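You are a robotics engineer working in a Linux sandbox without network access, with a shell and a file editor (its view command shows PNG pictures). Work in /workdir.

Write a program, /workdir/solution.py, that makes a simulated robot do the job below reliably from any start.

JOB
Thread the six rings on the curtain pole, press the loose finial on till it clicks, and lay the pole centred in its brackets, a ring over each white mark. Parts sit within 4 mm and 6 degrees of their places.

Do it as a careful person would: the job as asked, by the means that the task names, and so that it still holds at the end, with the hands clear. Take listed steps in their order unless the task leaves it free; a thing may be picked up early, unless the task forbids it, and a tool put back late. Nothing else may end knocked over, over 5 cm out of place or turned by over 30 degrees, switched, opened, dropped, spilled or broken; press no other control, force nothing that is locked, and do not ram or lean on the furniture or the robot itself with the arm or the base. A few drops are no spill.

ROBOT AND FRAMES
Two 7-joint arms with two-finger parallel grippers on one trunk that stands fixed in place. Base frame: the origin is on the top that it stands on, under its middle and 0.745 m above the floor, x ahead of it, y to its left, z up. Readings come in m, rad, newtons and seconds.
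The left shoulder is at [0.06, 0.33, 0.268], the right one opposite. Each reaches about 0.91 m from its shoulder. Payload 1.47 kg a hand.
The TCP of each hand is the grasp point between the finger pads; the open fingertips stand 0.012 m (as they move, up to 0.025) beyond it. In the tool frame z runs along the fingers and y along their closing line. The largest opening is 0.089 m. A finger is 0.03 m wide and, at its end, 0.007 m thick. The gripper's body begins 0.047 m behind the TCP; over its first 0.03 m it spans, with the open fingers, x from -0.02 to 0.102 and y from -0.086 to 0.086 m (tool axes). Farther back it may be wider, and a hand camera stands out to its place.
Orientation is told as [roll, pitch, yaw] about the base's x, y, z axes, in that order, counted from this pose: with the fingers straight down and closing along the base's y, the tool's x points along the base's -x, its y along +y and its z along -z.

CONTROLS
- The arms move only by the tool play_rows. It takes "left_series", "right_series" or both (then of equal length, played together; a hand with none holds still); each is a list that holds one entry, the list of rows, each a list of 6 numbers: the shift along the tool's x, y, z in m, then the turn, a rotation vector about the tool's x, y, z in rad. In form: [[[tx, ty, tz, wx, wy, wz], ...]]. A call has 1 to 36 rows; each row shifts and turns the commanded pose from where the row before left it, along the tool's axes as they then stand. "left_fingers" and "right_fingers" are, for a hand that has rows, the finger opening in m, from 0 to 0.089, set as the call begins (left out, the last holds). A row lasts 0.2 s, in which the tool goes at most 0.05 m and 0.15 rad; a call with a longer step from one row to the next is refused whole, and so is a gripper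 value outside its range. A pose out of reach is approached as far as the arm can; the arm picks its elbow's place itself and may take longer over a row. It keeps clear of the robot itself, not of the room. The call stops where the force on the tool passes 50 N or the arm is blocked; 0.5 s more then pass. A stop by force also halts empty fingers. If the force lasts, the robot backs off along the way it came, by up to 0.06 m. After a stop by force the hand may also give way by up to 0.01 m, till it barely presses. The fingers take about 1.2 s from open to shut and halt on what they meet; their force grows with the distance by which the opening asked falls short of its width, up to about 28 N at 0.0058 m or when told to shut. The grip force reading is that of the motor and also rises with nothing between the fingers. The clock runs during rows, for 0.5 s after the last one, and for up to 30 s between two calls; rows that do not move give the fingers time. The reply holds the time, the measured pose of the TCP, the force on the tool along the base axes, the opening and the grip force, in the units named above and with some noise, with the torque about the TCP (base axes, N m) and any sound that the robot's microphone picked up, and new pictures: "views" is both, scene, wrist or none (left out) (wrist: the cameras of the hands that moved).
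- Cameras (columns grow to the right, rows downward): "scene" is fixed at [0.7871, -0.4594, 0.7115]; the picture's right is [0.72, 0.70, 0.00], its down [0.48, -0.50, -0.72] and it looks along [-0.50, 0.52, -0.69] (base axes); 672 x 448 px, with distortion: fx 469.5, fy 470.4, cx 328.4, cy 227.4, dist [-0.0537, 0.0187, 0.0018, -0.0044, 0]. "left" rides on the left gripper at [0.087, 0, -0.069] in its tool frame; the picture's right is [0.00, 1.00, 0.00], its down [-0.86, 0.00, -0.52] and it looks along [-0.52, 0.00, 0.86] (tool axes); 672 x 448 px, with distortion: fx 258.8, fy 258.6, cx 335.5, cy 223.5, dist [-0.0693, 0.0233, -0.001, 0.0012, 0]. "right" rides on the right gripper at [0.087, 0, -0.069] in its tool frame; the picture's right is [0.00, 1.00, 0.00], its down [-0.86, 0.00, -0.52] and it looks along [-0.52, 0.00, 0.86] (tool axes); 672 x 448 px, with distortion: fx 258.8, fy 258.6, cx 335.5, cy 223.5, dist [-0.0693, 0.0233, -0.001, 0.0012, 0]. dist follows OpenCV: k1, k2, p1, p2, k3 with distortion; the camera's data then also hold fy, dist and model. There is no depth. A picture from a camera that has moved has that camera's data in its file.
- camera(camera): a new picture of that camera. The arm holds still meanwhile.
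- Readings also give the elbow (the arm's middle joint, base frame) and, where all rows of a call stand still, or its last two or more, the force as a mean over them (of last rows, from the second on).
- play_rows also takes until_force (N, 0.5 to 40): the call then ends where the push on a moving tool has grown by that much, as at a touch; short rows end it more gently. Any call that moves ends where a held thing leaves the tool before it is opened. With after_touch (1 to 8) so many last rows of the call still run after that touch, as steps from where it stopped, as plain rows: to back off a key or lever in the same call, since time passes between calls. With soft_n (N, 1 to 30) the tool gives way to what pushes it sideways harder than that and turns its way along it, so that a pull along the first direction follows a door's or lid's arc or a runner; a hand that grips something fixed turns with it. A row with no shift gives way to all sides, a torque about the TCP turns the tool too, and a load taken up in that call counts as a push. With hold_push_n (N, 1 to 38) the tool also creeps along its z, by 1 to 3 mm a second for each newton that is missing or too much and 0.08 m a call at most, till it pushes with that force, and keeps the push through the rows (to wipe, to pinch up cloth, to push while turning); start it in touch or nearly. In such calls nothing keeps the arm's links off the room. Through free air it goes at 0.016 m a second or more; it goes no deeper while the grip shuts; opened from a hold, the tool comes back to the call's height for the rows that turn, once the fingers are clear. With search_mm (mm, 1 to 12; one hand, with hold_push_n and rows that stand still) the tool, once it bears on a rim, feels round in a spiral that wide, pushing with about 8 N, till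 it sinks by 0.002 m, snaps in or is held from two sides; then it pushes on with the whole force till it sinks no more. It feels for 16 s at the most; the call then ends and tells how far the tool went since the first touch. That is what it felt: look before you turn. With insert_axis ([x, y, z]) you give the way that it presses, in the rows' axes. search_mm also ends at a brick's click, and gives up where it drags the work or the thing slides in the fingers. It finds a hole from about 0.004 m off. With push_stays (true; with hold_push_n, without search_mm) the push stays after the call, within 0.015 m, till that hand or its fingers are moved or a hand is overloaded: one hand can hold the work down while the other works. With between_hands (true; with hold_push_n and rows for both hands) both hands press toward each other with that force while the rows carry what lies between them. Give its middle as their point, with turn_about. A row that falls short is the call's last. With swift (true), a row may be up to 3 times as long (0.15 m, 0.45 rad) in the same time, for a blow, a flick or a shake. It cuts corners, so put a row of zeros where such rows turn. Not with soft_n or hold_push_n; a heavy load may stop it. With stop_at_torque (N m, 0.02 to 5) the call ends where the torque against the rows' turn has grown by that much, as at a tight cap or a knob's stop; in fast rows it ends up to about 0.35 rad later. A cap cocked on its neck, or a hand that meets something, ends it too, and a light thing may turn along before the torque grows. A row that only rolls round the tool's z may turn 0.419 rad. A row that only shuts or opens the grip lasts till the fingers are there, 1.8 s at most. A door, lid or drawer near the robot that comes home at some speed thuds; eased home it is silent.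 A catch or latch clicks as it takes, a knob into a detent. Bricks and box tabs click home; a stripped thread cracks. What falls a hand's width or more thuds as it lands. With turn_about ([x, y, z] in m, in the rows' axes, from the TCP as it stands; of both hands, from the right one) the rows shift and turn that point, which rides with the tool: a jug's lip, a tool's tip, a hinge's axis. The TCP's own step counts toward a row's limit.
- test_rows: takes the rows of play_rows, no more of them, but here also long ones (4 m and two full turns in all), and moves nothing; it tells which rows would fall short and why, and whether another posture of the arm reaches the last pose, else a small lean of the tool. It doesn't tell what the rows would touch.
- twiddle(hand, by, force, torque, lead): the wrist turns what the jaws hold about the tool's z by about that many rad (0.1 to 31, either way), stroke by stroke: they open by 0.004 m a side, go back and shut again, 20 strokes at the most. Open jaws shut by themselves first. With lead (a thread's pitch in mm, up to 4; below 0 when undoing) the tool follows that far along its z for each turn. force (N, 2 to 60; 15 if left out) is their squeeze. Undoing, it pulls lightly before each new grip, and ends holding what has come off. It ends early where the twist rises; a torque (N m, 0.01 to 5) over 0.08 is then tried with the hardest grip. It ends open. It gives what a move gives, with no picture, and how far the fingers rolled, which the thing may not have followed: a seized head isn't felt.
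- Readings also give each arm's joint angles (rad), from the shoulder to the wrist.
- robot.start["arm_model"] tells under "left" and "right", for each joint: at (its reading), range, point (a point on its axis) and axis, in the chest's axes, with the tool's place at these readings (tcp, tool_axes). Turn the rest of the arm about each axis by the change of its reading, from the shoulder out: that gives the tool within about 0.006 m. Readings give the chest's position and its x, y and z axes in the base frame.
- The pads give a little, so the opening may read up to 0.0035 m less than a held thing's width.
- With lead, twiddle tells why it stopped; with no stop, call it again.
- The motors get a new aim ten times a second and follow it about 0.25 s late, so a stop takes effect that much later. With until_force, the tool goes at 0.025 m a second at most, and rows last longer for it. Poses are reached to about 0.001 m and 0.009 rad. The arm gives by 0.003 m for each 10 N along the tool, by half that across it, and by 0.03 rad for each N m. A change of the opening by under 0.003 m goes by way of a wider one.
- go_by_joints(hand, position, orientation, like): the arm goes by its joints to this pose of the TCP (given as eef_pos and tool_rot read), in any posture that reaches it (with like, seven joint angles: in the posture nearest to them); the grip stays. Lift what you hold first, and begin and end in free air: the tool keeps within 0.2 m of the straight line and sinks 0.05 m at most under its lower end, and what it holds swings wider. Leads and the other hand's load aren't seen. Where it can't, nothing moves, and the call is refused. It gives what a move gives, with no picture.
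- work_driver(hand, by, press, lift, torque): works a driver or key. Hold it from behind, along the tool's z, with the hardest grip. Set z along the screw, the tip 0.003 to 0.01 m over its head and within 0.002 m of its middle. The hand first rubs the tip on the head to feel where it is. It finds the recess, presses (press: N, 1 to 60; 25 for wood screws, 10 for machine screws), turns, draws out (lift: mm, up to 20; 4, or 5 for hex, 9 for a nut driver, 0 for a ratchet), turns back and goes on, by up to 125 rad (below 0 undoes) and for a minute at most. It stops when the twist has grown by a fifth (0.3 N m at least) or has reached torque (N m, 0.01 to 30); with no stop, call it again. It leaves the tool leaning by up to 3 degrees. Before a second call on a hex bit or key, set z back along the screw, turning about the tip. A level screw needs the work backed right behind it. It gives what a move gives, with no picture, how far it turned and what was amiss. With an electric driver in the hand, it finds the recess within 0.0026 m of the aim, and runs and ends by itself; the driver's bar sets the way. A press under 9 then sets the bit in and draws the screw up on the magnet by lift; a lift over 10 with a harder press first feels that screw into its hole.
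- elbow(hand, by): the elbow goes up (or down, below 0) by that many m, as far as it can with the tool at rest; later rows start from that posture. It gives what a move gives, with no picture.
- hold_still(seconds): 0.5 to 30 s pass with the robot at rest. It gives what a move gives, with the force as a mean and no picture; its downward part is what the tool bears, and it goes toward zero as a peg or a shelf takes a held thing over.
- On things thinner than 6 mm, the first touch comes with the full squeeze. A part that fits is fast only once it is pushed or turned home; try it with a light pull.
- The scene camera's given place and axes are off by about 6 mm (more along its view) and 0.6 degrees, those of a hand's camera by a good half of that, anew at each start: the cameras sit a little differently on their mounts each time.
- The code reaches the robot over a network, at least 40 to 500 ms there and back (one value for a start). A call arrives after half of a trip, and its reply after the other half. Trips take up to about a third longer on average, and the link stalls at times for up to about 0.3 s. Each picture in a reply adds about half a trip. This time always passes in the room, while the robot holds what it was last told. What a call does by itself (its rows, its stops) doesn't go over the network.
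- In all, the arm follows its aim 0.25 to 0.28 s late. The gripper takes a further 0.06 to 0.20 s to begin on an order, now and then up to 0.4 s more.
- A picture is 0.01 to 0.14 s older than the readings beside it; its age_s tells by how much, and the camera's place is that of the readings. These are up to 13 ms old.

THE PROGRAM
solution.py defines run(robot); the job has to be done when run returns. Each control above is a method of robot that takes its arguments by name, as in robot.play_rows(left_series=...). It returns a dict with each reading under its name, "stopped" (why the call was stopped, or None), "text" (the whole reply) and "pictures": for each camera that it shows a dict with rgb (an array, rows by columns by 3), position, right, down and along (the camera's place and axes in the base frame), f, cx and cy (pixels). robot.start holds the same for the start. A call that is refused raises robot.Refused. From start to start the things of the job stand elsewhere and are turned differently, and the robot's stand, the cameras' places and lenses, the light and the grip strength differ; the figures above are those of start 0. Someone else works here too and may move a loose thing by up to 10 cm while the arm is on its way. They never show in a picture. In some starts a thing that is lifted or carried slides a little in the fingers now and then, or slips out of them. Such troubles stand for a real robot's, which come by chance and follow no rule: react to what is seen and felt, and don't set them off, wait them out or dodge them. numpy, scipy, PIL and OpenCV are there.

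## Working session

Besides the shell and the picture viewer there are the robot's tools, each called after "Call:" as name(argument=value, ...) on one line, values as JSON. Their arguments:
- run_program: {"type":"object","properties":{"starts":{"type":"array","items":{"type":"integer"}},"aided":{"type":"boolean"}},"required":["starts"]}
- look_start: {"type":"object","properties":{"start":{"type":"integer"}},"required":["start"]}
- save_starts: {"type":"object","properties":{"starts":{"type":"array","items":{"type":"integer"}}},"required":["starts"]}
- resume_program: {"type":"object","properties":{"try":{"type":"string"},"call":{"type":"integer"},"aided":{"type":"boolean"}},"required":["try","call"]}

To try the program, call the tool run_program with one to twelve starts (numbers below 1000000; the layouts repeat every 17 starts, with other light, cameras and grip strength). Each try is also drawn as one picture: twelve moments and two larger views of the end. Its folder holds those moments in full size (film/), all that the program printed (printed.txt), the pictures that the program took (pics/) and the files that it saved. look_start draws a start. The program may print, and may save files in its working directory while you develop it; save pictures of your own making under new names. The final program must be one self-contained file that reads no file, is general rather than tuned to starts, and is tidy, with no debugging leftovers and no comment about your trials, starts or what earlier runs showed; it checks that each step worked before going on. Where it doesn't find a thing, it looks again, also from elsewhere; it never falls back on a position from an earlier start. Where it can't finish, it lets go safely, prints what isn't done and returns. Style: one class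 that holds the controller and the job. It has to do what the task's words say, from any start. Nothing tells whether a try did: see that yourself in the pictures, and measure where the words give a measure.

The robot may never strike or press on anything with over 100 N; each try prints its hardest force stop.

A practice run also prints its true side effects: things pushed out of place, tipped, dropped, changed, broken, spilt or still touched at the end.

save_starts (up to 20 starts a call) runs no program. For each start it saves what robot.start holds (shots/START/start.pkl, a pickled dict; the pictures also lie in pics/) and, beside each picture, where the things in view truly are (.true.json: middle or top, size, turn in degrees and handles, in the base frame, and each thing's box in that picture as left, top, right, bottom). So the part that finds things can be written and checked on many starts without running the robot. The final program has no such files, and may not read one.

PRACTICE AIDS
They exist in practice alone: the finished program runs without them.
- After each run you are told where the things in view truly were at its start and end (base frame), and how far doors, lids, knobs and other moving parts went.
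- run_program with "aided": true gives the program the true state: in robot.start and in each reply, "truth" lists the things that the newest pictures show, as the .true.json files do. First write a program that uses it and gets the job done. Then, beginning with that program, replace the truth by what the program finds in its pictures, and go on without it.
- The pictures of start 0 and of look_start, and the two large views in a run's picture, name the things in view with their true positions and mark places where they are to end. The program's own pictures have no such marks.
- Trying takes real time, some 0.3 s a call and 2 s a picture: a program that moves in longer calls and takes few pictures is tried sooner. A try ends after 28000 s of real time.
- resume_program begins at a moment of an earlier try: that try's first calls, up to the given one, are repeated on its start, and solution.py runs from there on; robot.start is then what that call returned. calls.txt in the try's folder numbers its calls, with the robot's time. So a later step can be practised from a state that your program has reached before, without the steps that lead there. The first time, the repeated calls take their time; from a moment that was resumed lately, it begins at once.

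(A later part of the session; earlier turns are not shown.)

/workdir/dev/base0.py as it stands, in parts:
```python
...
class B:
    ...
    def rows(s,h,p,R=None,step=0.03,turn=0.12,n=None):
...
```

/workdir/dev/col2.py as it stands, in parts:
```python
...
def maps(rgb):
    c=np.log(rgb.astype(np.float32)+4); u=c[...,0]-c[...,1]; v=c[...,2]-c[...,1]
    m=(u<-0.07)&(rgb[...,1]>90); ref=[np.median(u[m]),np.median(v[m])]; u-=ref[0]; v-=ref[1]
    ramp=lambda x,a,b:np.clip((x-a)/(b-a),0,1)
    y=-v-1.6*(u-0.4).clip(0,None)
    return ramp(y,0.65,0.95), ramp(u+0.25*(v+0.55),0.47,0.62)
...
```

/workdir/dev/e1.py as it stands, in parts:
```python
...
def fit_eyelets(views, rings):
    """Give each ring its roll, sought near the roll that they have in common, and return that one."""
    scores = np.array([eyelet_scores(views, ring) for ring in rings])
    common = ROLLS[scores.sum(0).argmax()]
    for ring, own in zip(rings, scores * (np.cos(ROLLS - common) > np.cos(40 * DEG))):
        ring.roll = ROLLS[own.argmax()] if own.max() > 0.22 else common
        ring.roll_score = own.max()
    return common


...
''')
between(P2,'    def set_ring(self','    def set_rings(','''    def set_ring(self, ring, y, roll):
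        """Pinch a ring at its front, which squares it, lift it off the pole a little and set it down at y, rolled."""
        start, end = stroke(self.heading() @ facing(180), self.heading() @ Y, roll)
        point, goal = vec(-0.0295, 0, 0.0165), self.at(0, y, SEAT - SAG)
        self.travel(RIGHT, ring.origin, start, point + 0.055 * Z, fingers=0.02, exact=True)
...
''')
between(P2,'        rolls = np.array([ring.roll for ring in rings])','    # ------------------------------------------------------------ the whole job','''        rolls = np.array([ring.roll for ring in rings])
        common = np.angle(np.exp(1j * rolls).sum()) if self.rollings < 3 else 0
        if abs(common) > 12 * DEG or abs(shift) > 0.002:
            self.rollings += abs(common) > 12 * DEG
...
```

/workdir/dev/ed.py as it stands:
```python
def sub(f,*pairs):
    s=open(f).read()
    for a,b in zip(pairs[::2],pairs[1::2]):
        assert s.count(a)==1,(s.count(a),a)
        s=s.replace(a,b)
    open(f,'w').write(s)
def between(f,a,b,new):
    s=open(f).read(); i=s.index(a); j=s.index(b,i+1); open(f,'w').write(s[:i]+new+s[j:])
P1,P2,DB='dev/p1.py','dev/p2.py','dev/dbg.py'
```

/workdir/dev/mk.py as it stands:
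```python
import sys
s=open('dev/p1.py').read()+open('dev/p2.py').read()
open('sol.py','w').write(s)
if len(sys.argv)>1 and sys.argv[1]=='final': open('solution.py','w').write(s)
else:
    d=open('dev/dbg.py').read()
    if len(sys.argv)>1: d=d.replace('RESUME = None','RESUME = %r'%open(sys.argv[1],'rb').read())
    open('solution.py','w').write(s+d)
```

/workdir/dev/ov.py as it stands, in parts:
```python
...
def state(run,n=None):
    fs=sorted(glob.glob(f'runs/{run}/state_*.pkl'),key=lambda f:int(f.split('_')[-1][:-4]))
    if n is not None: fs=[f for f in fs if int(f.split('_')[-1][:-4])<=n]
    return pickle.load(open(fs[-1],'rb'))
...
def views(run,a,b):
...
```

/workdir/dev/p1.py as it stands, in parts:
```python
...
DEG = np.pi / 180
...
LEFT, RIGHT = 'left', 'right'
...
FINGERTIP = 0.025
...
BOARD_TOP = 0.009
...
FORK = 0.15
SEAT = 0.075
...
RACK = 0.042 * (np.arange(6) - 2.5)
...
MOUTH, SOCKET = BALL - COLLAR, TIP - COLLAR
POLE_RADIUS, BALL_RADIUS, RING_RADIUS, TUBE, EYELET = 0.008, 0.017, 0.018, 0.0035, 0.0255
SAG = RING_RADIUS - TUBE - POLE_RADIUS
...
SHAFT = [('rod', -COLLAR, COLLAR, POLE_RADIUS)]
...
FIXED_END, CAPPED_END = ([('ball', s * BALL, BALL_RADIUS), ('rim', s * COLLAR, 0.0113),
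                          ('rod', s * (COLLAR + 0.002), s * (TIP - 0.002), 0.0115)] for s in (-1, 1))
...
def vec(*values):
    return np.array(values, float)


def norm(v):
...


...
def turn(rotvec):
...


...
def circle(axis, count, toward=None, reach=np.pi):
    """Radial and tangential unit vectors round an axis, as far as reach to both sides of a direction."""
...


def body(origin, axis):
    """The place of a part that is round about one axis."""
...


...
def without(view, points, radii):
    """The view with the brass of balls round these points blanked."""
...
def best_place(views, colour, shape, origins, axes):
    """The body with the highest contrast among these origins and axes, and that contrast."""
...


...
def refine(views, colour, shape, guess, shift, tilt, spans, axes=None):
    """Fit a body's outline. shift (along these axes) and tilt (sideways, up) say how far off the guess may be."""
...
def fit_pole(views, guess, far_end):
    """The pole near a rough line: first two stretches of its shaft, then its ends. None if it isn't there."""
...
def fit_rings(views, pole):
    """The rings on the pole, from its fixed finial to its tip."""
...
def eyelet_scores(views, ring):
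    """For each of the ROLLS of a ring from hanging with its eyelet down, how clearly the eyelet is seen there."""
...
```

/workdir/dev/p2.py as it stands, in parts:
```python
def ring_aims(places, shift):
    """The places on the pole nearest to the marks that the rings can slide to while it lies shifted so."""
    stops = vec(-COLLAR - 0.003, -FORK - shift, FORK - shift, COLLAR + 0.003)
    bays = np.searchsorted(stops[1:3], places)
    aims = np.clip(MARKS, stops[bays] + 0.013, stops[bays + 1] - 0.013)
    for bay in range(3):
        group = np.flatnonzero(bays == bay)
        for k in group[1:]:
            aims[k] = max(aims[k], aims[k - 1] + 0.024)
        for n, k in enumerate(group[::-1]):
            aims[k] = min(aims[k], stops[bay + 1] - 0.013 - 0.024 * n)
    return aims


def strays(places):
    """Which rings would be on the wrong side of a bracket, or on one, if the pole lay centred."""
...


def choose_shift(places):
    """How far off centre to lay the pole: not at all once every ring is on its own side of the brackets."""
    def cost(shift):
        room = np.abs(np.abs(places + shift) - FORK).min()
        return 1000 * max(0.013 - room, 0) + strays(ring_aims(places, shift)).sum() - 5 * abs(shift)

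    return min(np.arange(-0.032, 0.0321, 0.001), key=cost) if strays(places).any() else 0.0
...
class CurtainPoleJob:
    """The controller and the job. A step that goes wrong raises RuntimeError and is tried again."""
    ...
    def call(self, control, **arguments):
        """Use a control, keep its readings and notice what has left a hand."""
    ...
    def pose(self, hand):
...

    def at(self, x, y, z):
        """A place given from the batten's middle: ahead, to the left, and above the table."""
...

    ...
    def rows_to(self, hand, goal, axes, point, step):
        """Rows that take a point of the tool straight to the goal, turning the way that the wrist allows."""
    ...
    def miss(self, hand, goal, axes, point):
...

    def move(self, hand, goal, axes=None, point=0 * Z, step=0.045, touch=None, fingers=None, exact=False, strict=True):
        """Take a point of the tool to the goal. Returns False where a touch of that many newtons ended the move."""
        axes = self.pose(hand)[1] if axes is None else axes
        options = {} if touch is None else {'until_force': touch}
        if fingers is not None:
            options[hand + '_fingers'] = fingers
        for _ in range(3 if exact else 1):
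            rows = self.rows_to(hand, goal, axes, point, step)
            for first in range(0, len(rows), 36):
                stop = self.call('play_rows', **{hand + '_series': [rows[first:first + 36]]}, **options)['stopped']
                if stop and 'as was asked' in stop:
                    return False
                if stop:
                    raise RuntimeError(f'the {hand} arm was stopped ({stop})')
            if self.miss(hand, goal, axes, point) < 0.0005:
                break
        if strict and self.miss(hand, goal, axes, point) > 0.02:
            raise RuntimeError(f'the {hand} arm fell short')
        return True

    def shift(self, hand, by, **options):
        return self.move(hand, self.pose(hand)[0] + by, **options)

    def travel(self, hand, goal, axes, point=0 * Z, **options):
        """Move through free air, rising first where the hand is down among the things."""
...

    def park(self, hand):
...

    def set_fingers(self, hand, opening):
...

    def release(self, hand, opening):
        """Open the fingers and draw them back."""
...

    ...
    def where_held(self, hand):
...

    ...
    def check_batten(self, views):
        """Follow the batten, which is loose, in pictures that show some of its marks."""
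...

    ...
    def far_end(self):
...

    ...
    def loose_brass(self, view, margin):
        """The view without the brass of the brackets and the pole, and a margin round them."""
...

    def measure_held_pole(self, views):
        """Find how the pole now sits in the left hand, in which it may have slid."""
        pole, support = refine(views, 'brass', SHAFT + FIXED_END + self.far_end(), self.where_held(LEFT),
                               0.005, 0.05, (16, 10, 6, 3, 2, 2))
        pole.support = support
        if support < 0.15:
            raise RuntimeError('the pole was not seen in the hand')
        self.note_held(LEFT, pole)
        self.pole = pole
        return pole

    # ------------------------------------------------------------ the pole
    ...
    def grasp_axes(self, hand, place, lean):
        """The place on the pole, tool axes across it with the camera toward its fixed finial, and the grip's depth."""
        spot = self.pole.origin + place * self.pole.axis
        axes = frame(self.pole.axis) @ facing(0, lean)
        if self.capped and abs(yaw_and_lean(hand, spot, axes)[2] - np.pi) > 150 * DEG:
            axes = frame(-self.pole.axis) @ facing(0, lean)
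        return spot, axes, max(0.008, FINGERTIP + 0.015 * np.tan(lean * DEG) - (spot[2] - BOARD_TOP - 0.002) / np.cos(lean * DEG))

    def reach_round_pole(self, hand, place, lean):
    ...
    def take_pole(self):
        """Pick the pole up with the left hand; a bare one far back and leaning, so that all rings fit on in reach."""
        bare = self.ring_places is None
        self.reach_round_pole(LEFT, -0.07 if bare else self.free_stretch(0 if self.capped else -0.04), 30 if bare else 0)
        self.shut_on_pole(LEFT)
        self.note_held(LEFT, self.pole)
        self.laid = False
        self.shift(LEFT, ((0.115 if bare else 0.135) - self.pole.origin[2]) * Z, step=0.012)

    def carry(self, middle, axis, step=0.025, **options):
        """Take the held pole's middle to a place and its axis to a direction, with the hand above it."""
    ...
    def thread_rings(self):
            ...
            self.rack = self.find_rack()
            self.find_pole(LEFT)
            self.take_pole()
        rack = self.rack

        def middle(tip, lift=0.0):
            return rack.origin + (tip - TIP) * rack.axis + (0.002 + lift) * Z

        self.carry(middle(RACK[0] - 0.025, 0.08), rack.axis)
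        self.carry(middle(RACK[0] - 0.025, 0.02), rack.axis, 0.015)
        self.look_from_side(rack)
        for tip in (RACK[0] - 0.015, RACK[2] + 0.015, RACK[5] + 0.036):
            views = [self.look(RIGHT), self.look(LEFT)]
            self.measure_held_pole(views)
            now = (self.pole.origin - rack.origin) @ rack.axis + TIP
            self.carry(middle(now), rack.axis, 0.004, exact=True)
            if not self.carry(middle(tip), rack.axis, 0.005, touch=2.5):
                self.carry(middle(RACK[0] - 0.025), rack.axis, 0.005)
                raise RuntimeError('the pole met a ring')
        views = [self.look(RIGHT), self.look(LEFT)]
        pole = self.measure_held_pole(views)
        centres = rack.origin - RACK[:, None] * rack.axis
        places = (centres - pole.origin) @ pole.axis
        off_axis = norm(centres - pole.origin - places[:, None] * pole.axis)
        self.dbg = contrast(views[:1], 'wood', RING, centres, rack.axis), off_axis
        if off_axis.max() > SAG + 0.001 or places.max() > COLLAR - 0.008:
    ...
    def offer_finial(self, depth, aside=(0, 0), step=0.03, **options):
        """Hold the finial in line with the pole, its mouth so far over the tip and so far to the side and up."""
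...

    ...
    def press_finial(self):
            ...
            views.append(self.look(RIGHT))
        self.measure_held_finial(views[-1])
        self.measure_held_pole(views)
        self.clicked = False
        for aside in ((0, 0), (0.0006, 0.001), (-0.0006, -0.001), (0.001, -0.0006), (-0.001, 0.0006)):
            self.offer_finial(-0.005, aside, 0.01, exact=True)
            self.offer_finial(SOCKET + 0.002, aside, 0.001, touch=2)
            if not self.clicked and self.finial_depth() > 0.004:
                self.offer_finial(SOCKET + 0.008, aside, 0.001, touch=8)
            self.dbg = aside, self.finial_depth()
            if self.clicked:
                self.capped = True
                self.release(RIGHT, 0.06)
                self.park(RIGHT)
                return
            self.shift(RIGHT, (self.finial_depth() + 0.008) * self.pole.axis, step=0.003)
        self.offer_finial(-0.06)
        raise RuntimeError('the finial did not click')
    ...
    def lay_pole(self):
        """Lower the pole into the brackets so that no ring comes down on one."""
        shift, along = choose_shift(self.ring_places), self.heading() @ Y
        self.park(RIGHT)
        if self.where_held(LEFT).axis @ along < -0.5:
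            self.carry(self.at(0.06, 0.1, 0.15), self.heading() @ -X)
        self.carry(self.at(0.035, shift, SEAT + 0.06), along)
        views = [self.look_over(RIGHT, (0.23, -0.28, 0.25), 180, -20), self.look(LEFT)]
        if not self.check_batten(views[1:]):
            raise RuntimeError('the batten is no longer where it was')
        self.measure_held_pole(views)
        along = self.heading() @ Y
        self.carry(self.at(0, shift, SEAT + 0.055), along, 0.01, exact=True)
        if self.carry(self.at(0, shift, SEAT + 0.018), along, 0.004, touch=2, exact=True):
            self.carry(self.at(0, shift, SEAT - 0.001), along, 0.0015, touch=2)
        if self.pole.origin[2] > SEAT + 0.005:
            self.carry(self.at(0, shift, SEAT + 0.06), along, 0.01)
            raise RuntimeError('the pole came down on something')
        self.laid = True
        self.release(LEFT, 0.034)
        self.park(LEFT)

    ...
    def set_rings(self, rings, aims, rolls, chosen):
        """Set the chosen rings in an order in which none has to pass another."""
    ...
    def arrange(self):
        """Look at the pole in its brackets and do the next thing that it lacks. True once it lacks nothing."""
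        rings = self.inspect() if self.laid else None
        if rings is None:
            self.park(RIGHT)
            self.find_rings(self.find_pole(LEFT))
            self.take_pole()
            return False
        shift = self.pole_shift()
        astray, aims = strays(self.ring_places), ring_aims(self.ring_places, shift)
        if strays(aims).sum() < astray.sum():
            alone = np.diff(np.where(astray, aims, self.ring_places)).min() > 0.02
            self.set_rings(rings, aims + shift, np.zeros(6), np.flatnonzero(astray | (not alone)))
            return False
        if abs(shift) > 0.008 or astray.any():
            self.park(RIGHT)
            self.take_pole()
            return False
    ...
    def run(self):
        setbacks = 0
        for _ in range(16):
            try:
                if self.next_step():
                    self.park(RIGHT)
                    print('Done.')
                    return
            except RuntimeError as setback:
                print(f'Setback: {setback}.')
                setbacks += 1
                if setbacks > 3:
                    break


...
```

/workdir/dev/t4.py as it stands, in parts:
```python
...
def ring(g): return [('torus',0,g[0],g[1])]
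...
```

View /workdir/runs/019_start0/film/09_177s.png

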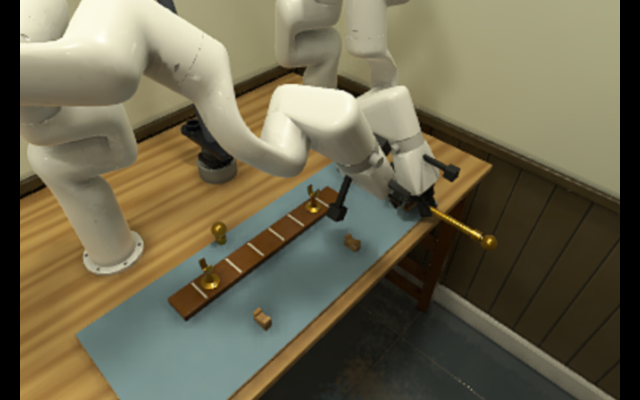

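```bash
cd /workdir && cat > dev/eyeset.py <<'E'
from ov import *
def load(runs):
    D=[]
    for run in runs:
        L=open(f'runs/{run}/printed.txt').read().split('\n')
        for i,l in enumerate(L):
            if 'inspect' in l and i+2<len(L) and L[i+2].startswith('    T'):
                b=int(l[1:].split()[0]); T=eval(L[i+2].split('tilt')[1])
                if len(T)<6: continue
                V=views(run,b-7,b)[-4:]
                j=CurtainPoleJob.__new__(CurtainPoleJob); vars(j).update(state(run,b)); j.check_batten(V)
                j.pole=fit_pole(V,body(j.at(0,0,.075),Y),CAPPED_END); R=fit_rings(V,j.pole)
                for v in V: v.rgb=v.rgb.astype(np.uint8); v.maps={k:m.astype(np.float16) for k,m in v.maps.items()}
                D.append((run[:3]+'/'+run.split('start')[1],b,T,V,vars(j),R))
    return D
if __name__=='__main__': pickle.dump(load(sys.argv[2:]),open(sys.argv[1],'wb'))
E
python3 dev/eyeset.py tmp/eye2.pkl 016_start12 019_start3 019_start10 && cat > dev/t13.py <<'E'
from ov import *
D=pickle.load(open(sys.argv[1],'rb'))
for name,b,T,V,st,R in D:
    if name[:3]=='016' and b>420: continue
    j=CurtainPoleJob.__new__(CurtainPoleJob); vars(j).update(st)
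    for v in V: v.rgb=v.rgb.astype(np.float32); v.maps={k:m.astype(np.float32) for k,m in v.maps.items()}
    out=''
    for mode in (0,1,2):
        W=[j.loose_brass(v,.001) for v in V]
        if mode:
            P=np.vstack([r.origin+RING_RADIUS*circle(r.axis,48)[0] for r in R]); W=[without(v,P,np.full(len(P),TUBE+0.0003)) for v in W]
        if mode>1:
            for w in W: w.maps['wire']=w.maps['wire']*(cv2.dilate(w.maps['white'],np.ones((3,3)))<.3)
        c=fit_eyelets(W,R); out+=' | %-30s %-22s'%(' '.join('%4.0f'%(r.roll/DEG) for r in R),' '.join('%3.0f'%(r.roll_score*100) for r in R))
    print(name,b,' '.join('%3d'%t for t in T),out)
E
python3 dev/t13.py tmp/eye2.pkl
```

```text
016/12 185 180 180 180 180 179 150  | -180 -180  179 -180  179  149  111 111 123  79  52 119 | -180  179  179  178  179  149   74  80  89  46  29 102 | -180  178 -178 -179 -178  150   43  29  57  31  17  59
016/12 242   6   0   0   0   1  29  |  -14    0    0    2    0  -21   28  58  63  46   3  40 |    0    0    0    1    0  -21   17  57  68  46   1  39 |    0    0    0    1    0    0   11  34  23  27   0  14
016/12 330   0   0   0   0   2   5  |  -12   -2    1    0   -1   -2   25  68  53  37   3  32 |   -1   -2    1    0   -1   -2   17  69  53  40   1  30 |    0   -3    1   -1    0   -2   11  55  35  36   1  25
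016/12 355   0   0   0   0   2   5  |    0   -3    0   -1   -1   -3   32  51  43  62   3  33 |    0   -3    0   -1   -1   -3   28  51  44  63   2  33 |   -1   -3    0   -1   -1   -1   15  28  22  36   2  20
016/12 368   0   0   0   0   2   5  |    0    0   -1    0    0   -2   19  61  50  46   3  23 |    0    0   -1    0    0   -2   20  55  52  46   1  25 |   -1    0   -1   -1   -1   -1    2  38  34  24   0  16
016/12 381   0   0   0   0   2   5  |    2   -1   -1    1   -1   -6   24  83  57  34   5  23 |    2   -1   -1    1   -1   -6   25  78  58  34   3  24 |   -1   -2    0   -1   -1   -1    3  33  30  21   3  15
016/12 409   0   0   0   0   2   0  |    0    0    1   -1    0   27   20  57  55  32   1  25 |    0    0    1   -1    0    3   19  55  54  33   1  23 |    0    0    0   -1    0    0    3  36  21  28   0  17
019/3 151 180 180 180 180 178 162  |  179  179 -180 -180  179  162  118 135 129  83  88 110 | -180  179 -180  179  178  162   72  85  98  39  44  97 | -180 -180 -178 -179 -179  161   33  28  45  15  18  48
019/3 173 178 180 180 180 178 162  | -180 -180 -180 -180  179  162   41 163 137  90 104 130 | -180 -180 -180 -180  179  161   13 115  89  53  63 108 |  179 -180  179 -178  179  162   12  46  41  24  26  54
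019/3 206 176 180 180 180 178 161  |  176 -180 -180 -179  179  161  104 138 143  98  88 118 |  177 -180 -180 -179  179  161   76  90 102  62  41 100 |  176  179 -180 -179 -180  161   41  57  38  48  16  39
019/3 263   5   0   0   0   2  23  |   -1    0    0    0    0  -19   23  56  51  48   7  56 |   -1    0    0    0    0  -19   27  53  58  49   2  50 |    0    1    0    0    0  -18    8  26  13  19   3  31
019/3 339   5   0   0   0   2   0  |    0   -1    0    0    0    0   12  67  49  52   4  17 |    0   -1    0    0    0    0    9  67  48  51   1  18 |   -1   -1   -1    0   -1   -1    1  29  11  34   3  16
019/3 367   0   0   0   0   2   0  |   -1   -1   38   -1   -1    2   15  58  53  42   3  23 |   -1   -1   -2   -1   -1    2   11  57  28  42   1  22 |   -2   -2   -2   -2   -2   -2    4  18  21  26   4   9
019/3 417   1   0  30   0   0   3  |    0   -1  -24    0    1    0   16  70  68  54  54  18 |    0   -1  -24    0    1    0    9  71  64  55  53  13 |    0    0    0    0    0    0    2  18  19  26  19   7
019/10 137 180 180 180 180 180 178  |  179  179  179  179 -180 -178  118 129 122  79  85  66 |  179  179  179  178  179 -178   73  90  75  39  45  43 |  178 -180  178 -179 -179 -178   39  44  44  13  16  24
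019/10 159 180 180 180 180 180 178  |  176  179  179  178  179 -178   34 116  96  54  79  67 |  179  179  179  178  179 -178   15  76  70  36  44  47 | -179 -179  177 -179 -179 -177   10  33  25  13  19  25
019/10 192 180 180 180 180 180 180  | -180  179  178 -176 -177 -179   98 128 117  63  45  74 | -180  179  178  177 -177 -179   64  86  82  36  32  29 | -179  179  177 -175  179  179   25  44  40  30  17  18
019/10 249   0   0   0   0   7   5  |    0    1    0    0    0   30   22  54  51  47   9  28 |   -8    0    0    0    0    0   24  55  53  47   9  12 |    1    1    1    1    1    1    4  31  26  41   2   6
019/10 273   6   6   6   5   6   4  |   28   -6   -7   -6   -6    5   25  52  36  76   6  29 |   -7   -6   -7   -6   -7    5   12  53  40  75   6  28 |   -7   -6   -7   -7   -7    5    5  41  22  62   4  23
019/10 365  30   2   0   2  10   0  |  -26   -3   -3   -2   10    3   37  54  32  39  60  23 |  -26   -3   -3   -2   10    3   37  52  34  40  57  22 |  -25   -3   -3   -1   10   -2   29  38  26  30  27  17
019/10 415   6   2   0   2   0   0  |   -7   -2   -2   -1   -1   28   25  64  32  22  64  28 |   -1   -2   -2   -1   -1   -1   21  63  33  20  64  21 |   -2   -2   -3   -2   -1   -2    9  44  24  21  47  15
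019/10 451   0   2   0   2   0  30  |   -1   -3   -1   -1   -1  -26   16  69  37  43  51  61 |   -1   -3   -1   -1   -1  -26   15  54  37  44  52  61 |    0   -3    1    0    0  -26    3  30  28  27  23  31
```

```bash
cd /workdir && cat > dev/e2.py <<'E'
import sys; sys.path.insert(0,'dev')
from ed import *
sub(P1,'''    scores = np.array([eyelet_scores(views, ring) for ring in rings])
''','''    wood = np.vstack([ring.origin + RING_RADIUS * circle(ring.axis, 48)[0] for ring in rings])
    views = [without(view, wood, np.full(len(wood), TUBE + 0.0003)) for view in views]
    scores = np.array([eyelet_scores(views, ring) for ring in rings])
''','''own.max() > 0.22 else''','''own.max() > 0.25 else''',
'''    """Give each ring its roll, sought near the roll that they have in common, and return that one."""
''','''    """Give each ring its roll, which is sought near the roll that they have in common."""
''','''        ring.roll_score = own.max()
    return common
''','''        ring.roll_score = own.max()
''')
between(P2,'    def move(self, hand','    def shift(self','''    def play(self, hand, rows, **options):
        """Play any number of rows. Returns False where a touch that was asked for ended them."""
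        for first in range(0, len(rows), 36):
            stop = self.call('play_rows', **{hand + '_series': [rows[first:first + 36]]}, **options)['stopped']
            if stop and 'as was asked' in stop:
                return False
            if stop:
                raise RuntimeError(f'the {hand} arm was stopped ({stop})')
        return True

    def move(self, hand, goal, axes=None, point=0 * Z, step=0.045, touch=None, fingers=None, exact=False, strict=True):
        """Take a point of the tool to the goal. Returns False where a touch of that many newtons ended the move.

        One reading may be noise, so a touch counts once it is felt again at the same place.
        """
        axes = self.pose(hand)[1] if axes is None else axes
        options = {} if touch is None else {'until_force': touch}
        if fingers is not None:
            options[hand + '_fingers'] = fingers
        touches = []
        for _ in range(3 if exact else 1):
            while not self.play(hand, self.rows_to(hand, goal, axes, point, step), **options):
                touches.append(self.pose(hand)[0])
                if len(touches) > 3 or (len(touches) > 1 and norm(touches[-1] - touches[-2]) < 0.0025):
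                    return False
            if touches or self.miss(hand, goal, axes, point) < 0.0005:
                break
        if strict and self.miss(hand, goal, axes, point) > 0.02:
            raise RuntimeError(f'the {hand} arm fell short')
        return True

''')
between(P2,'    def measure_held_pole(','        pole.support = support\n        if support < 0.15','''    def measure_held_pole(self, views):
        """Find how the pole now sits in the left hand, in which it may have slid or tipped."""
        pole, shape = self.where_held(LEFT), SHAFT + FIXED_END + self.far_end()
        grip = pole.origin - self.held[LEFT].origin @ self.held[LEFT].axis * pole.axis
        pivot, slides = self.pose(LEFT)[1][:, 1], np.arange(-0.02, 0.021, 0.004)[:, None]
        tipped = [best_place(views, 'brass', shape, grip + (pole.origin - grip + slides * pole.axis) @ tip.T, [tip @ pole.axis])
                  for tip in (turn(pivot * angle * DEG) for angle in np.arange(-24, 24.1, 1.5))]
        guesses = (pole, max(tipped, key=lambda found: found[1])[0])
        pole, support = max((refine(views, 'brass', shape, guess, 0.005, 0.05, (10, 6, 3, 2, 2)) for guess in guesses),
                            key=lambda found: found[1])
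''')
sub(P2,'''        return spot, axes, max(0.008, FINGERTIP + 0.015 * np.tan(lean * DEG) - (spot[2] - BOARD_TOP - 0.002) / np.cos(lean * DEG))
''','''        room = (spot[2] - BOARD_TOP - 0.002) / np.cos(lean * DEG) - 0.015 * np.tan(lean * DEG)
        return spot, axes, max(0.011 if lean else 0.008, FINGERTIP - room)
''',
'''((0.115 if bare else 0.135) - self.pole.origin[2])''','''(0.135 - self.pole.origin[2])''',
'''(0.002 + lift) * Z''','''(0.0025 + lift) * Z''',
'''        self.carry(middle(RACK[0] - 0.025, 0.08), rack.axis)
        self.carry(middle(RACK[0] - 0.025, 0.02), rack.axis, 0.015)
''','''        self.carry(middle(RACK[0] - 0.025, 0.1), rack.axis)
        self.carry(middle(RACK[0] - 0.025, 0.045), rack.axis, 0.02)
''','''RACK[5] + 0.036)''','''RACK[5] + 0.034)''',
'''            self.carry(middle(now), rack.axis, 0.004, exact=True)
            if not self.carry(middle(tip), rack.axis, 0.005, touch=2.5):
''','''            self.carry(middle(now), rack.axis, 0.008, exact=True)
            if not self.carry(middle(tip), rack.axis, 0.005, touch=3):
''',
'''                self.offer_finial(SOCKET + 0.008, aside, 0.001, touch=8)
''','''                self.offer_finial(SOCKET + 0.008, aside, 0.001, touch=5)
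''',
'''        if self.carry(self.at(0, shift, SEAT + 0.018), along, 0.004, touch=2, exact=True):
            self.carry(self.at(0, shift, SEAT - 0.001), along, 0.0015, touch=2)
        if self.pole.origin[2] > SEAT + 0.005:
''','''        if self.carry(self.at(0, shift, SEAT + 0.024), along, 0.005, touch=3, exact=True):
            self.carry(self.at(0, shift, SEAT), along, 0.002, touch=3)
        if self.pole.origin[2] > SEAT + 0.006:
''')
between(P2,'        point, goal = vec(-0.0295','    def set_rings(','''        beside_fork = min(abs(abs(place) - FORK) for place in (ring.y, y)) < 0.022
        point = vec(-0.0312 if beside_fork else -0.0297, 0, 0.0165)
        centre, goal = self.at(0, ring.y, SEAT - SAG), self.at(0, y, SEAT - SAG)
        self.travel(RIGHT, centre, start, point + 0.055 * Z, fingers=0.018, exact=True)
        if self.move(RIGHT, centre, start, point, 0.005, touch=3, exact=True) \\
                and 0.004 < self.set_fingers(RIGHT, 0.0) < 0.016:
            self.move(RIGHT, centre + 0.004 * Z, start, point, 0.004)
            self.move(RIGHT, goal + 0.004 * Z, end, point, 0.012, exact=True)
            self.move(RIGHT, goal + 0.0003 * Z, end, point, 0.002)
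        self.release(RIGHT, 0.016)

''')
between(P2,'        astray, aims = strays(','        rolls = np.array([ring.roll','''        places, astray = self.ring_places, strays(self.ring_places)
        aims = ring_aims(places, shift)
        if strays(aims).sum() < astray.sum() and np.diff(np.where(astray, aims, places)).min() > 0.02:
            self.set_rings(rings, aims + shift, np.zeros(6), np.flatnonzero(astray))
            return False
        if astray.any() and np.abs(aims - places).max() > 0.005:
            self.set_rings(rings, aims + shift, np.zeros(6), np.flatnonzero(np.abs(aims - places) > 0.003))
            return False
        if abs(shift) > 0.008 or astray.any():
            self.park(RIGHT)
            self.take_pole()
            return False
''')
sub(P2,'''        common = np.angle(np.exp(1j * rolls).sum()) if self.rollings < 3 else 0
''','''        common = min(rolls, key=lambda roll: np.abs(np.sin((rolls - roll) / 2)).sum()) if self.rollings < 3 else 0
''','for _ in range(16):','for _ in range(22):','setbacks > 3','setbacks > 5')
E
python3 dev/e2.py && python3 dev/mk.py && cat > dev/t14.py <<'E'
from ov import *
rng=np.random.default_rng(0)
def sim(p):
    log=[]; lays=0
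    for _ in range(8):
        s=choose_shift(p); lays+=1; room=np.abs(np.abs(p+s)-FORK).min(); log.append('lay %.0f(room %.0f)'%(s*1e3,room*1e3))
        for _ in range(4):
            a=strays(p); aims=ring_aims(p,s)
            if strays(aims).sum()<a.sum() and np.diff(np.where(a,aims,p)).min()>.02: p=np.where(a,aims,p); log.append('m%d'%a.sum())
            elif a.any() and np.abs(aims-p).max()>.005: log.append('M%d'%(np.abs(aims-p)>.003).sum()); p=np.where(np.abs(aims-p)>.003,aims,p)
            else: break
        if not(abs(s)>.008 or strays(p).any()): return True,log
    return False,log
for p6 in range(140,190,4):
    print(p6,sim(p6/1e3-0.042*np.arange(6)[::-1]))
bad=0
for _ in range(200):
    lo=rng.uniform(-.185,.1); p=np.sort(rng.uniform(lo,.15,6))+.007*np.arange(6); ok,log=sim(p)
    if not ok: bad+=1; print(p*1e3,log[:8]) if bad<8 else 0
print(bad)
E
python3 dev/t14.py
```

```text
140 (True, ['lay 32(room 20)', 'm2', 'lay 0(room 19)'])
144 (True, ['lay 32(room 16)', 'm2', 'lay 0(room 19)'])
148 (True, ['lay 31(room 13)', 'm2', 'lay 0(room 18)'])
152 (True, ['lay 27(room 13)', 'm2', 'lay 0(room 14)'])
156 (True, ['lay -32(room 26)', 'm2', 'M4', 'lay 32(room 28)', 'm1', 'lay 0(room 19)'])
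160 (True, ['lay -32(room 22)', 'm2', 'M4', 'lay 32(room 28)', 'm1', 'lay 0(room 19)'])
164 (True, ['lay -32(room 18)', 'M6', 'lay 32(room 28)', 'm1', 'lay 0(room 19)'])
168 (True, ['lay -32(room 14)', 'M5', 'lay 32(room 28)', 'm1', 'lay 0(room 18)'])
172 (True, ['lay 32(room 12)', 'm1', 'lay 0(room 19)'])
176 (True, ['lay 32(room 16)', 'm1', 'lay 0(room 16)'])
180 (True, ['lay 32(room 20)', 'm1', 'lay 0(room 12)'])
184 (True, ['lay 32(room 18)', 'm2', 'lay 0(room 19)'])
188 (True, ['lay 32(room 14)', 'm2', 'lay 0(room 19)'])
[ 23.3  34.2 106.  147.6 159.9 176.7] ['lay 31(room 13)', 'm3', 'M3', 'lay 32(room 14)', 'lay 32(room 14)', 'lay 32(room 14)', 'lay 32(room 14)', 'lay 32(room 14)']
[ 22.1  35.6 100.6 139.5 157.4 175.8] ['lay 32(room 17)', 'm3', 'M3', 'lay 32(room 13)', 'lay 32(room 13)', 'lay 32(room 13)', 'lay 32(room 13)', 'lay 32(room 13)']
[ 78.3  93.6 105.7 134.5 144.1 169.4] ['lay 31(room 13)', 'M5', 'lay 32(room 14)', 'lay 32(room 14)', 'lay 32(room 14)', 'lay 32(room 14)', 'lay 32(room 14)', 'lay 32(room 14)']
[102.8 127.1 137.4 155.9 166.7 178.7] ['lay 32(room 9)', 'M6', 'M5', 'lay 32(room 13)', 'lay 32(room 13)', 'lay 32(room 13)', 'lay 32(room 13)', 'lay 32(room 13)']
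[ 72.6 133.  143.  167.5 175.3 182.6] ['lay 32(room 15)', 'M5', 'M5', 'lay 32(room 13)', 'lay 32(room 13)', 'lay 32(room 13)', 'lay 32(room 13)', 'lay 32(room 13)']
[-38.   68.4  96.3 133.2 155.9 170.8] ['lay 32(room 15)', 'M4', 'lay 32(room 13)', 'lay 32(room 13)', 'lay 32(room 13)', 'lay 32(room 13)', 'lay 32(room 13)', 'lay 32(room 13)']
[ 88.7 103.3 131.8 146.6 160.3 168.6] ['lay 32(room 14)', 'M5', 'M4', 'lay 32(room 13)', 'lay 32(room 13)', 'lay 32(room 13)', 'lay 32(room 13)', 'lay 32(room 13)']
15
```

```bash
cd /workdir && cat > dev/e3.py <<'E'
import sys; sys.path.insert(0,'dev')
from ed import *
sub(P2,'''        return 1000 * max(0.013 - room, 0) + strays(ring_aims(places, shift)).sum() - 5 * abs(shift)
''','''        crowding = 1000 * max(0.0115 - room, 0) + 100 * max(0.015 - room, 0)
        return crowding + strays(ring_aims(places, shift)).sum() - 5 * abs(shift)
''','aims[k - 1] + 0.024)','aims[k - 1] + 0.025)','- 0.013 - 0.024 * n)','- 0.013 - 0.025 * n)')
E
python3 dev/e3.py && python3 dev/mk.py && python3 dev/t14.py
```

```text
140 (True, ['lay 32(room 20)', 'm2', 'lay 0(room 19)'])
144 (True, ['lay 32(room 16)', 'm2', 'lay 0(room 19)'])
148 (True, ['lay 29(room 15)', 'm2', 'lay 0(room 16)'])
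152 (True, ['lay 25(room 15)', 'm2', 'lay 0(room 12)'])
156 (True, ['lay 24(room 12)', 'm2', 'lay 0(room 11)'])
160 (True, ['lay -32(room 22)', 'm2', 'M4', 'lay 32(room 28)', 'm1', 'lay 0(room 19)'])
164 (True, ['lay -32(room 18)', 'M6', 'lay 32(room 28)', 'm1', 'lay 0(room 19)'])
168 (True, ['lay -32(room 14)', 'M5', 'lay 32(room 28)', 'm1', 'lay 0(room 18)'])
172 (True, ['lay 32(room 12)', 'm1', 'lay 0(room 19)'])
176 (True, ['lay 32(room 16)', 'm1', 'lay 0(room 16)'])
180 (True, ['lay 32(room 20)', 'm1', 'lay 0(room 12)'])
184 (True, ['lay 32(room 18)', 'm2', 'lay 0(room 19)'])
188 (True, ['lay 31(room 15)', 'm2', 'lay 0(room 18)'])
0
```

Call:
run_program(starts=[0,1,2,4,5,6,8,9,11,13,14,15], aided=true)

```text
start 0: the program ran to its end; ended at 220 s after 136 calls; force stops 0; side effects: cp pole is still touched; picture: runs/020_start0/film.png
truly, at the start (base frame, m): curtain pole middle [0.431, -0.109, 0.037], turned 180.0 degrees; curtain ring middle [0.45, 0.24, 0.034], turned 0.0 degrees; curtain ring middle [0.408, 0.24, 0.034], turned 0.0 degrees; curtain ring middle [0.366, 0.24, 0.034], turned 0.0 degrees; curtain ring middle [0.324, 0.24, 0.034], turned 0.0 degrees; curtain ring middle [0.282, 0.24, 0.034], turned 0.0 degrees; curtain ring middle [0.24, 0.24, 0.034], turned 0.0 degrees; loose finial middle [0.21, -0.149, 0.037], turned 146.0 degrees; blue work board middle [0.345, -0.09, 0.018], turned 90.0 degrees; curtain batten middle [0.295, -0.09, 0.049], turned 90.0 degrees
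truly, at the end (base frame, m): curtain pole middle [0.366, 0.138, 0.149], turned 2.0 degrees; curtain ring middle [0.368, 0.153, 0.146], turned 90.0 degrees; curtain ring middle [0.368, 0.111, 0.146], turned 90.0 degrees; curtain ring middle [0.368, 0.069, 0.145], turned 91.0 degrees; curtain ring middle [0.368, 0.027, 0.145], turned 92.0 degrees; curtain ring middle [0.366, -0.015, 0.145], turned 91.0 degrees; curtain ring middle [0.366, -0.057, 0.145], turned 89.0 degrees; loose finial middle [0.165, -0.201, 0.015], turned -47.0 degrees; curtain batten middle [0.295, -0.09, 0.049], turned 90.0 degrees; blue work board middle [0.345, -0.09, 0.018], turned 90.0 degrees
).
   >> [93] right hand out of reach, approached as far as the arm can: row 9 (row 9: the arm would meet the robot's body; short by 0.008 m and
[93 168s]    off right [ 53.7 -58.6 -38.2] [0.719, -1.988, -1.742, 3.157, -1.354, 1.119, 0.108]
   >> [95] right hand out of reach, approached as far as the arm can: row 1 (row 1: the arm would meet the robot's body; short by 0.009 m and
[95 169s]    off right [ 37.  -61.1  71.8] [0.719, -1.988, -1.74, 3.157, -1.353, 1.119, 0.106]
   >> [97] right hand out of reach, approached as far as the arm can: row 1 (row 1: joint 2, 4 at its end (1 is at the shoulder); short by 0.
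[97 170s]    off right [117.   18.9  51.9] [0.719, -1.988, -1.74, 3.157, -1.353, 1.119, 0.106]
   >> [103] right hand out of reach, approached as far as the arm can: row 3 (row 3: the arm would meet the robot's body; short by 0.013 m and
[103 178s]    off right [ 8.  11.6 -2. ] [1.138, -1.667, -0.34, 3.108, -0.342, 1.695, 1.131]
[104 178s] finial [-134.5 -121.    17.5] err [-0.1 -0.2  0.6] tilt 79.8/82 0.76 0.78
   >> [110] right hand out of reach, approached as far as the arm can: row 1 (row 1: joint 2, 4 at its end (1 is at the shoulder); short by 0.
Setback: the right arm fell short.
   >> [116] right hand out of reach, approached as far as the arm can: row 3 (row 3: the arm would meet the robot's body; short by 0.021 m and
[116 195s]    off right [16.  14.8 -1.3] [1.497, -1.709, -0.468, 3.086, -0.475, 1.754, 1.468]
[117 195s] finial [-135.5 -121.    15.5] err [-1.1 -0.2 -1.6] tilt 79.1/82 0.74 0.73
   >> [120] right hand out of reach, approached as far as the arm can: row 1 (row 1: joint 2, 4 at its end (1 is at the shoulder); short by 0.
   >> [123] right hand out of reach, approached as far as the arm can: row 1 (row 1: joint 2, 4 at its end (1 is at the shoulder); short by 0.
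Setback: the right arm fell short.
   >> [129] right hand out of reach, approached as far as the arm can: row 3 (row 3: the arm would meet the robot's body; short by 0.023 m and
[129 211s]    off right [16.  14.9 -3.2] [1.501, -1.717, -0.478, 3.091, -0.485, 1.754, 1.477]
[130 211s] finial [-135.2 -121.1   16.4] err [-0.9 -0.3 -0.9] tilt 77.9/82 0.73 0.74
   >> [134] right hand out of reach, approached as far as the arm can: row 1 (row 1: joint 2, 4 at its end (1 is at the shoulder); short by 0.
   >> [136] right hand out of reach, approached as far as the arm can: row 3 (row 3: joint 2, 4 at its end (1 is at the shoulder); short by 0.
Setback: the right arm fell short.

start 1: the program ran to its end; ended at 573 s after 354 calls; force stops 0; side effects: none; picture: runs/020_start1/film.png
truly, at the start (base frame, m): curtain pole middle [0.531, -0.109, 0.037], turned 180.0 degrees; curtain ring middle [0.55, 0.24, 0.034], turned 0.0 degrees; curtain ring middle [0.508, 0.24, 0.034], turned 0.0 degrees; curtain ring middle [0.466, 0.24, 0.034], turned 0.0 degrees; curtain ring middle [0.424, 0.24, 0.034], turned 0.0 degrees; curtain ring middle [0.382, 0.24, 0.034], turned 0.0 degrees; curtain ring middle [0.34, 0.24, 0.034], turned 0.0 degrees; loose finial middle [0.463, -0.183, 0.037], turned -146.0 degrees; curtain batten middle [0.395, -0.09, 0.049], turned 90.0 degrees; blue work board middle [0.445, -0.09, 0.018], turned 90.0 degrees
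truly, at the end (base frame, m): curtain pole middle [0.393, -0.109, 0.075], turned -180.0 degrees; curtain ring middle [0.396, -0.265, 0.064], turned -92.0 degrees; curtain ring middle [0.392, -0.18, 0.064], turned -90.0 degrees; curtain ring middle [0.392, -0.12, 0.064], turned -91.0 degrees; curtain ring middle [0.391, -0.059, 0.064], turned -90.0 degrees; curtain ring middle [0.391, 0.0, 0.064], turned -92.0 degrees; curtain ring middle [0.395, 0.085, 0.064], turned -90.0 degrees; loose finial middle [0.392, 0.13, 0.075], turned -180.0 degrees
yaw [-90.0, -90.0, -90.0, -90.0, -90.0, -88.0] tilt [180, 180, 180, 180, 180, 180]
[145 251s] inspect [394.7 -90.3  -0.3] shift 31.3 err [-0.9 -1.   0.2] tilt 89.9/90 yaw 90.1/-180.0
    y [-138.2   38.1   79.6  121.7  163.9  206.6] skew [2.5 0.4 2.2 2.  0.9 0.5] roll [ 179.  179.  179.  179. -180.  179.] sc [76, 68, 70, 71, 65, 81] [6, 43, 43, 17, 26, 21]
    T [-137.7   38.3   80.3  122.3  164.3  206.3] yaw [-92.0, -90.0, -90.0, -90.0, -90.0, -88.0] tilt [180, 180, 180, 180, 180, 180]
[153 266s] round ('left', np.float64(-0.03099999999999993), 0) 0.52
[160 274s]  held pole tip moved [-0.2 -0.2  0.7] err [-0.4 -1.2  1. ] tilt 89.9/90 yaw 89.6/-180.0 0.60
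[171 294s]    off left [1.7 1.8 3.3] [0.052, -0.374, -0.096, 2.306, -0.042, 1.213, -0.019]
[171 294s] laid [ 0.4 -0.5 75.5]
[179 302s] inspect [394.5 -90.2   0.2] shift 0.2 err [-0.8 -0.1  0.3] tilt 90.0/90 yaw 90.2/-180.0
    y [-169.5    6.8   48.8   90.2  132.8  175.4] skew [2.2 1.2 0.5 1.9 1.2 1.5] roll [ 178.  179. -180.  179.  179.  179.] sc [62, 74, 73, 67, 67, 65] [28, 38, 47, 21, 16, 18]
    T [-168.8    7.2   49.2   91.2  133.2  175.2] yaw [-92.0, -90.0, -90.0, -90.0, -90.0, -88.0] tilt [180, 180, 180, 180, 180, 180]
[186 314s] round ('right', np.float64(-0.03099999999999993), 0) 0.47
[236 402s] inspect [393.9 -90.4   2.4] shift 3.3 err [-1.3 -0.1  0.1] tilt 89.9/90 yaw 90.1/-180.0
    y [-167.4   10.3   52.    93.5  135.9  180.5] skew [1.5 2.1 1.4 1.9 0.8 2.1] roll [-1. -1.  0. -1. -1. -1.] sc [67, 77, 74, 68, 77, 72] [17, 18, 30, 16, 0, 18]
    T [-167.6   10.4   52.4   94.4  136.4  180.4] yaw [-89.0, -90.0, -91.0, -90.0, -90.0, -89.0] tilt [26, 0, 1, 1, 1, 16]
[243 414s] round ('right', np.float64(-0.02899999999999993), 0) 0.46
[261 437s] inspect [393.2 -90.4   1.6] shift 0.4 err [-0.7  0.1  0.3] tilt 90.0/90 yaw 90.1/-180.0
    y [-171.1    6.8   48.6   90.3  132.8  177.3] skew [1.7 0.7 1.1 2.2 1.1 1.2] roll [-1. -1. -1. -1. -1. -1.] sc [64, 77, 73, 71, 76, 69] [11, 15, 18, 24, 1, 13]
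    T [-170.6    7.4   49.4   91.4  133.4  177.4] yaw [-89.0, -90.0, -91.0, -90.0, -90.0, -90.0] tilt [25, 0, 1, 1, 1, 15]
[353 569s] inspect [393.2 -90.3   2.2] shift 0.2 err [-1.  -0.1  0.1] tilt 89.9/90 yaw 90.1/-180.0
    y [-176.   -89.7  -29.8   30.7   89.8  175.4] skew [2.5 0.1 0.9 0.3 2.4 2.9] roll [-4. -5. -4. -4. -4. -4.] sc [60, 65, 79, 79, 71, 67] [24, 40, 11, 24, 28, 18]
    T [-174.7  -89.7  -29.7   31.3   90.3  175.3] yaw [-92.0, -90.0, -91.0, -90.0, -92.0, -90.0] tilt [29, 6, 3, 3, 2, 22]
Done.

start 2: the program ran to its end; ended at 540 s after 364 calls; force stops 0; side effects: none; picture: runs/020_start2/film.png
truly, at the start (base frame, m): curtain pole middle [0.531, -0.159, 0.037], turned 180.0 degrees; curtain ring middle [0.55, 0.19, 0.034], turned 0.0 degrees; curtain ring middle [0.508, 0.19, 0.034], turned 0.0 degrees; curtain ring middle [0.466, 0.19, 0.034], turned 0.0 degrees; curtain ring middle [0.424, 0.19, 0.034], turned 0.0 degrees; curtain ring middle [0.382, 0.19, 0.034], turned 0.0 degrees; curtain ring middle [0.34, 0.19, 0.034], turned 0.0 degrees; loose finial middle [0.351, -0.498, 0.037], turned 25.0 degrees; curtain batten middle [0.395, -0.14, 0.049], turned 90.0 degrees; blue work board middle [0.445, -0.14, 0.018], turned 90.0 degrees
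truly, at the end (base frame, m): curtain pole middle [0.394, -0.16, 0.075], turned 0.0 degrees; curtain ring middle [0.393, -0.315, 0.064], turned -90.0 degrees; curtain ring middle [0.394, -0.231, 0.064], turned -90.0 degrees; curtain ring middle [0.393, -0.17, 0.064], turned -91.0 degrees; curtain ring middle [0.394, -0.11, 0.064], turned -90.0 degrees; curtain ring middle [0.395, -0.05, 0.064], turned -90.0 degrees; curtain ring middle [0.393, 0.034, 0.064], turned -90.0 degrees; loose finial middle [0.394, 0.079, 0.075], turned 180.0 degrees
4 0.4 2.1 1.7 2. ] roll [ 179.  179. -180.  179. -180.  179.] sc [74, 68, 71, 72, 62, 76] [80, 86, 77, 37, 37, 51]
    T [ -1.9  40.1  82.1 124.1 166.1 209.1] yaw [-90.0, -90.0, -90.0, -90.0, -90.0, -89.0] tilt [180, 180, 180, 180, 180, 180]
[145 231s] inspect [ 394.8 -140.3   -0.4] shift 31.7 err [ 0.1 -0.6  0.4] tilt 90.0/90 yaw 90.1/-180.0
    y [-137.4   40.1   82.3  123.7  166.9  209.3] skew [1.1 0.4 0.5 2.2 1.9 1.2] roll [-180. -180. -180.  178.  179.  179.] sc [78, 68, 72, 73, 61, 76] [13, 100, 81, 35, 33, 41]
    T [-137.7   40.3   82.3  124.3  166.3  209.3] yaw [-89.0, -90.0, -90.0, -90.0, -90.0, -89.0] tilt [180, 180, 180, 180, 180, 180]
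[153 245s] round ('left', np.float64(-0.02899999999999993), 0) 0.54
[160 252s]  held pole tip moved [ 0.1 -0.3  0.2] err [0.3 0.1 0.8] tilt 90.1/90 yaw 90.1/-179.0 0.60
[170 269s] laid [ 0.2  0.1 75.7]
[178 276s] inspect [ 394.7 -140.2   -1. ] shift 0.6 err [-0.2 -0.6  0.2] tilt 90.0/90 yaw 90.0/-180.0
    y [-169.3    9.    50.6   93.3  135.1  178.2] skew [2.2 0.6 1.3 1.5 1.9 2. ] roll [-180. -180. -180.  178. -180. -176.] sc [62, 78, 70, 64, 67, 65] [52, 77, 83, 46, 19, 30]
    T [-168.8    9.2   51.2   93.2  135.2  177.2] yaw [-89.0, -90.0, -90.0, -90.0, -90.0, -90.0] tilt [180, 180, 180, 180, 180, 178]
[185 288s] round ('right', np.float64(-0.02899999999999993), 0) 0.47
[235 368s] inspect [ 393.8 -140.3   -2. ] shift -0.8 err [-0.4 -0.   0.5] tilt 90.0/90 yaw 89.9/0.0
    y [-170.2    7.8   49.7   92.6  134.9  177.3] skew [1.  0.4 1.1 0.6 0.6 0.7] roll [ 0.  0. -1.  0.  0.  0.] sc [67, 80, 72, 66, 73, 65] [18, 56, 46, 29, 3, 1]
    T [-169.7    8.3   50.3   92.3  134.3  177.3] yaw [-90.0, -90.0, -89.0, -90.0, -90.0, -90.0] tilt [0, 0, 0, 0, 7, 22]
[327 491s] inspect [ 393.8 -140.4   -1.6] shift -0.6 err [-0.7  0.   0.1] tilt 90.0/90 yaw 89.9/0.0
    y [-175.3  -90.6  -29.2   29.1   88.9  173.8] skew [2.7 0.9 2.1 0.8 1.2 0.6] roll [-1. -1. -1.  7.  6. -1.] sc [70, 64, 77, 78, 65, 66] [7, 75, 33, 44, 49, 5]
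    T [-174.6  -90.6  -29.6   29.4   89.4  174.4] yaw [-90.0, -90.0, -91.0, -90.0, -90.0, -90.0] tilt [0, 0, 0, 7, 7, 17]
[363 536s] inspect [ 393.7 -140.3   -1.9] shift -0.6 err [-0.7  0.1  0.3] tilt 90.0/90 yaw 89.9/0.0
    y [-175.3  -90.5  -29.4   29.3   89.9  173.5] skew [1.4 0.9 1.9 1.1 0.7 1.3] roll [-1. -2. -1.  0.  4. -1.] sc [68, 64, 77, 81, 65, 68] [6, 40, 41, 50, 51, 1]
    T [-174.7  -90.7  -29.7   30.3   90.3  174.3] yaw [-90.0, -90.0, -91.0, -90.0, -90.0, -90.0] tilt [0, 0, 0, 0, 4, 17]
Done.

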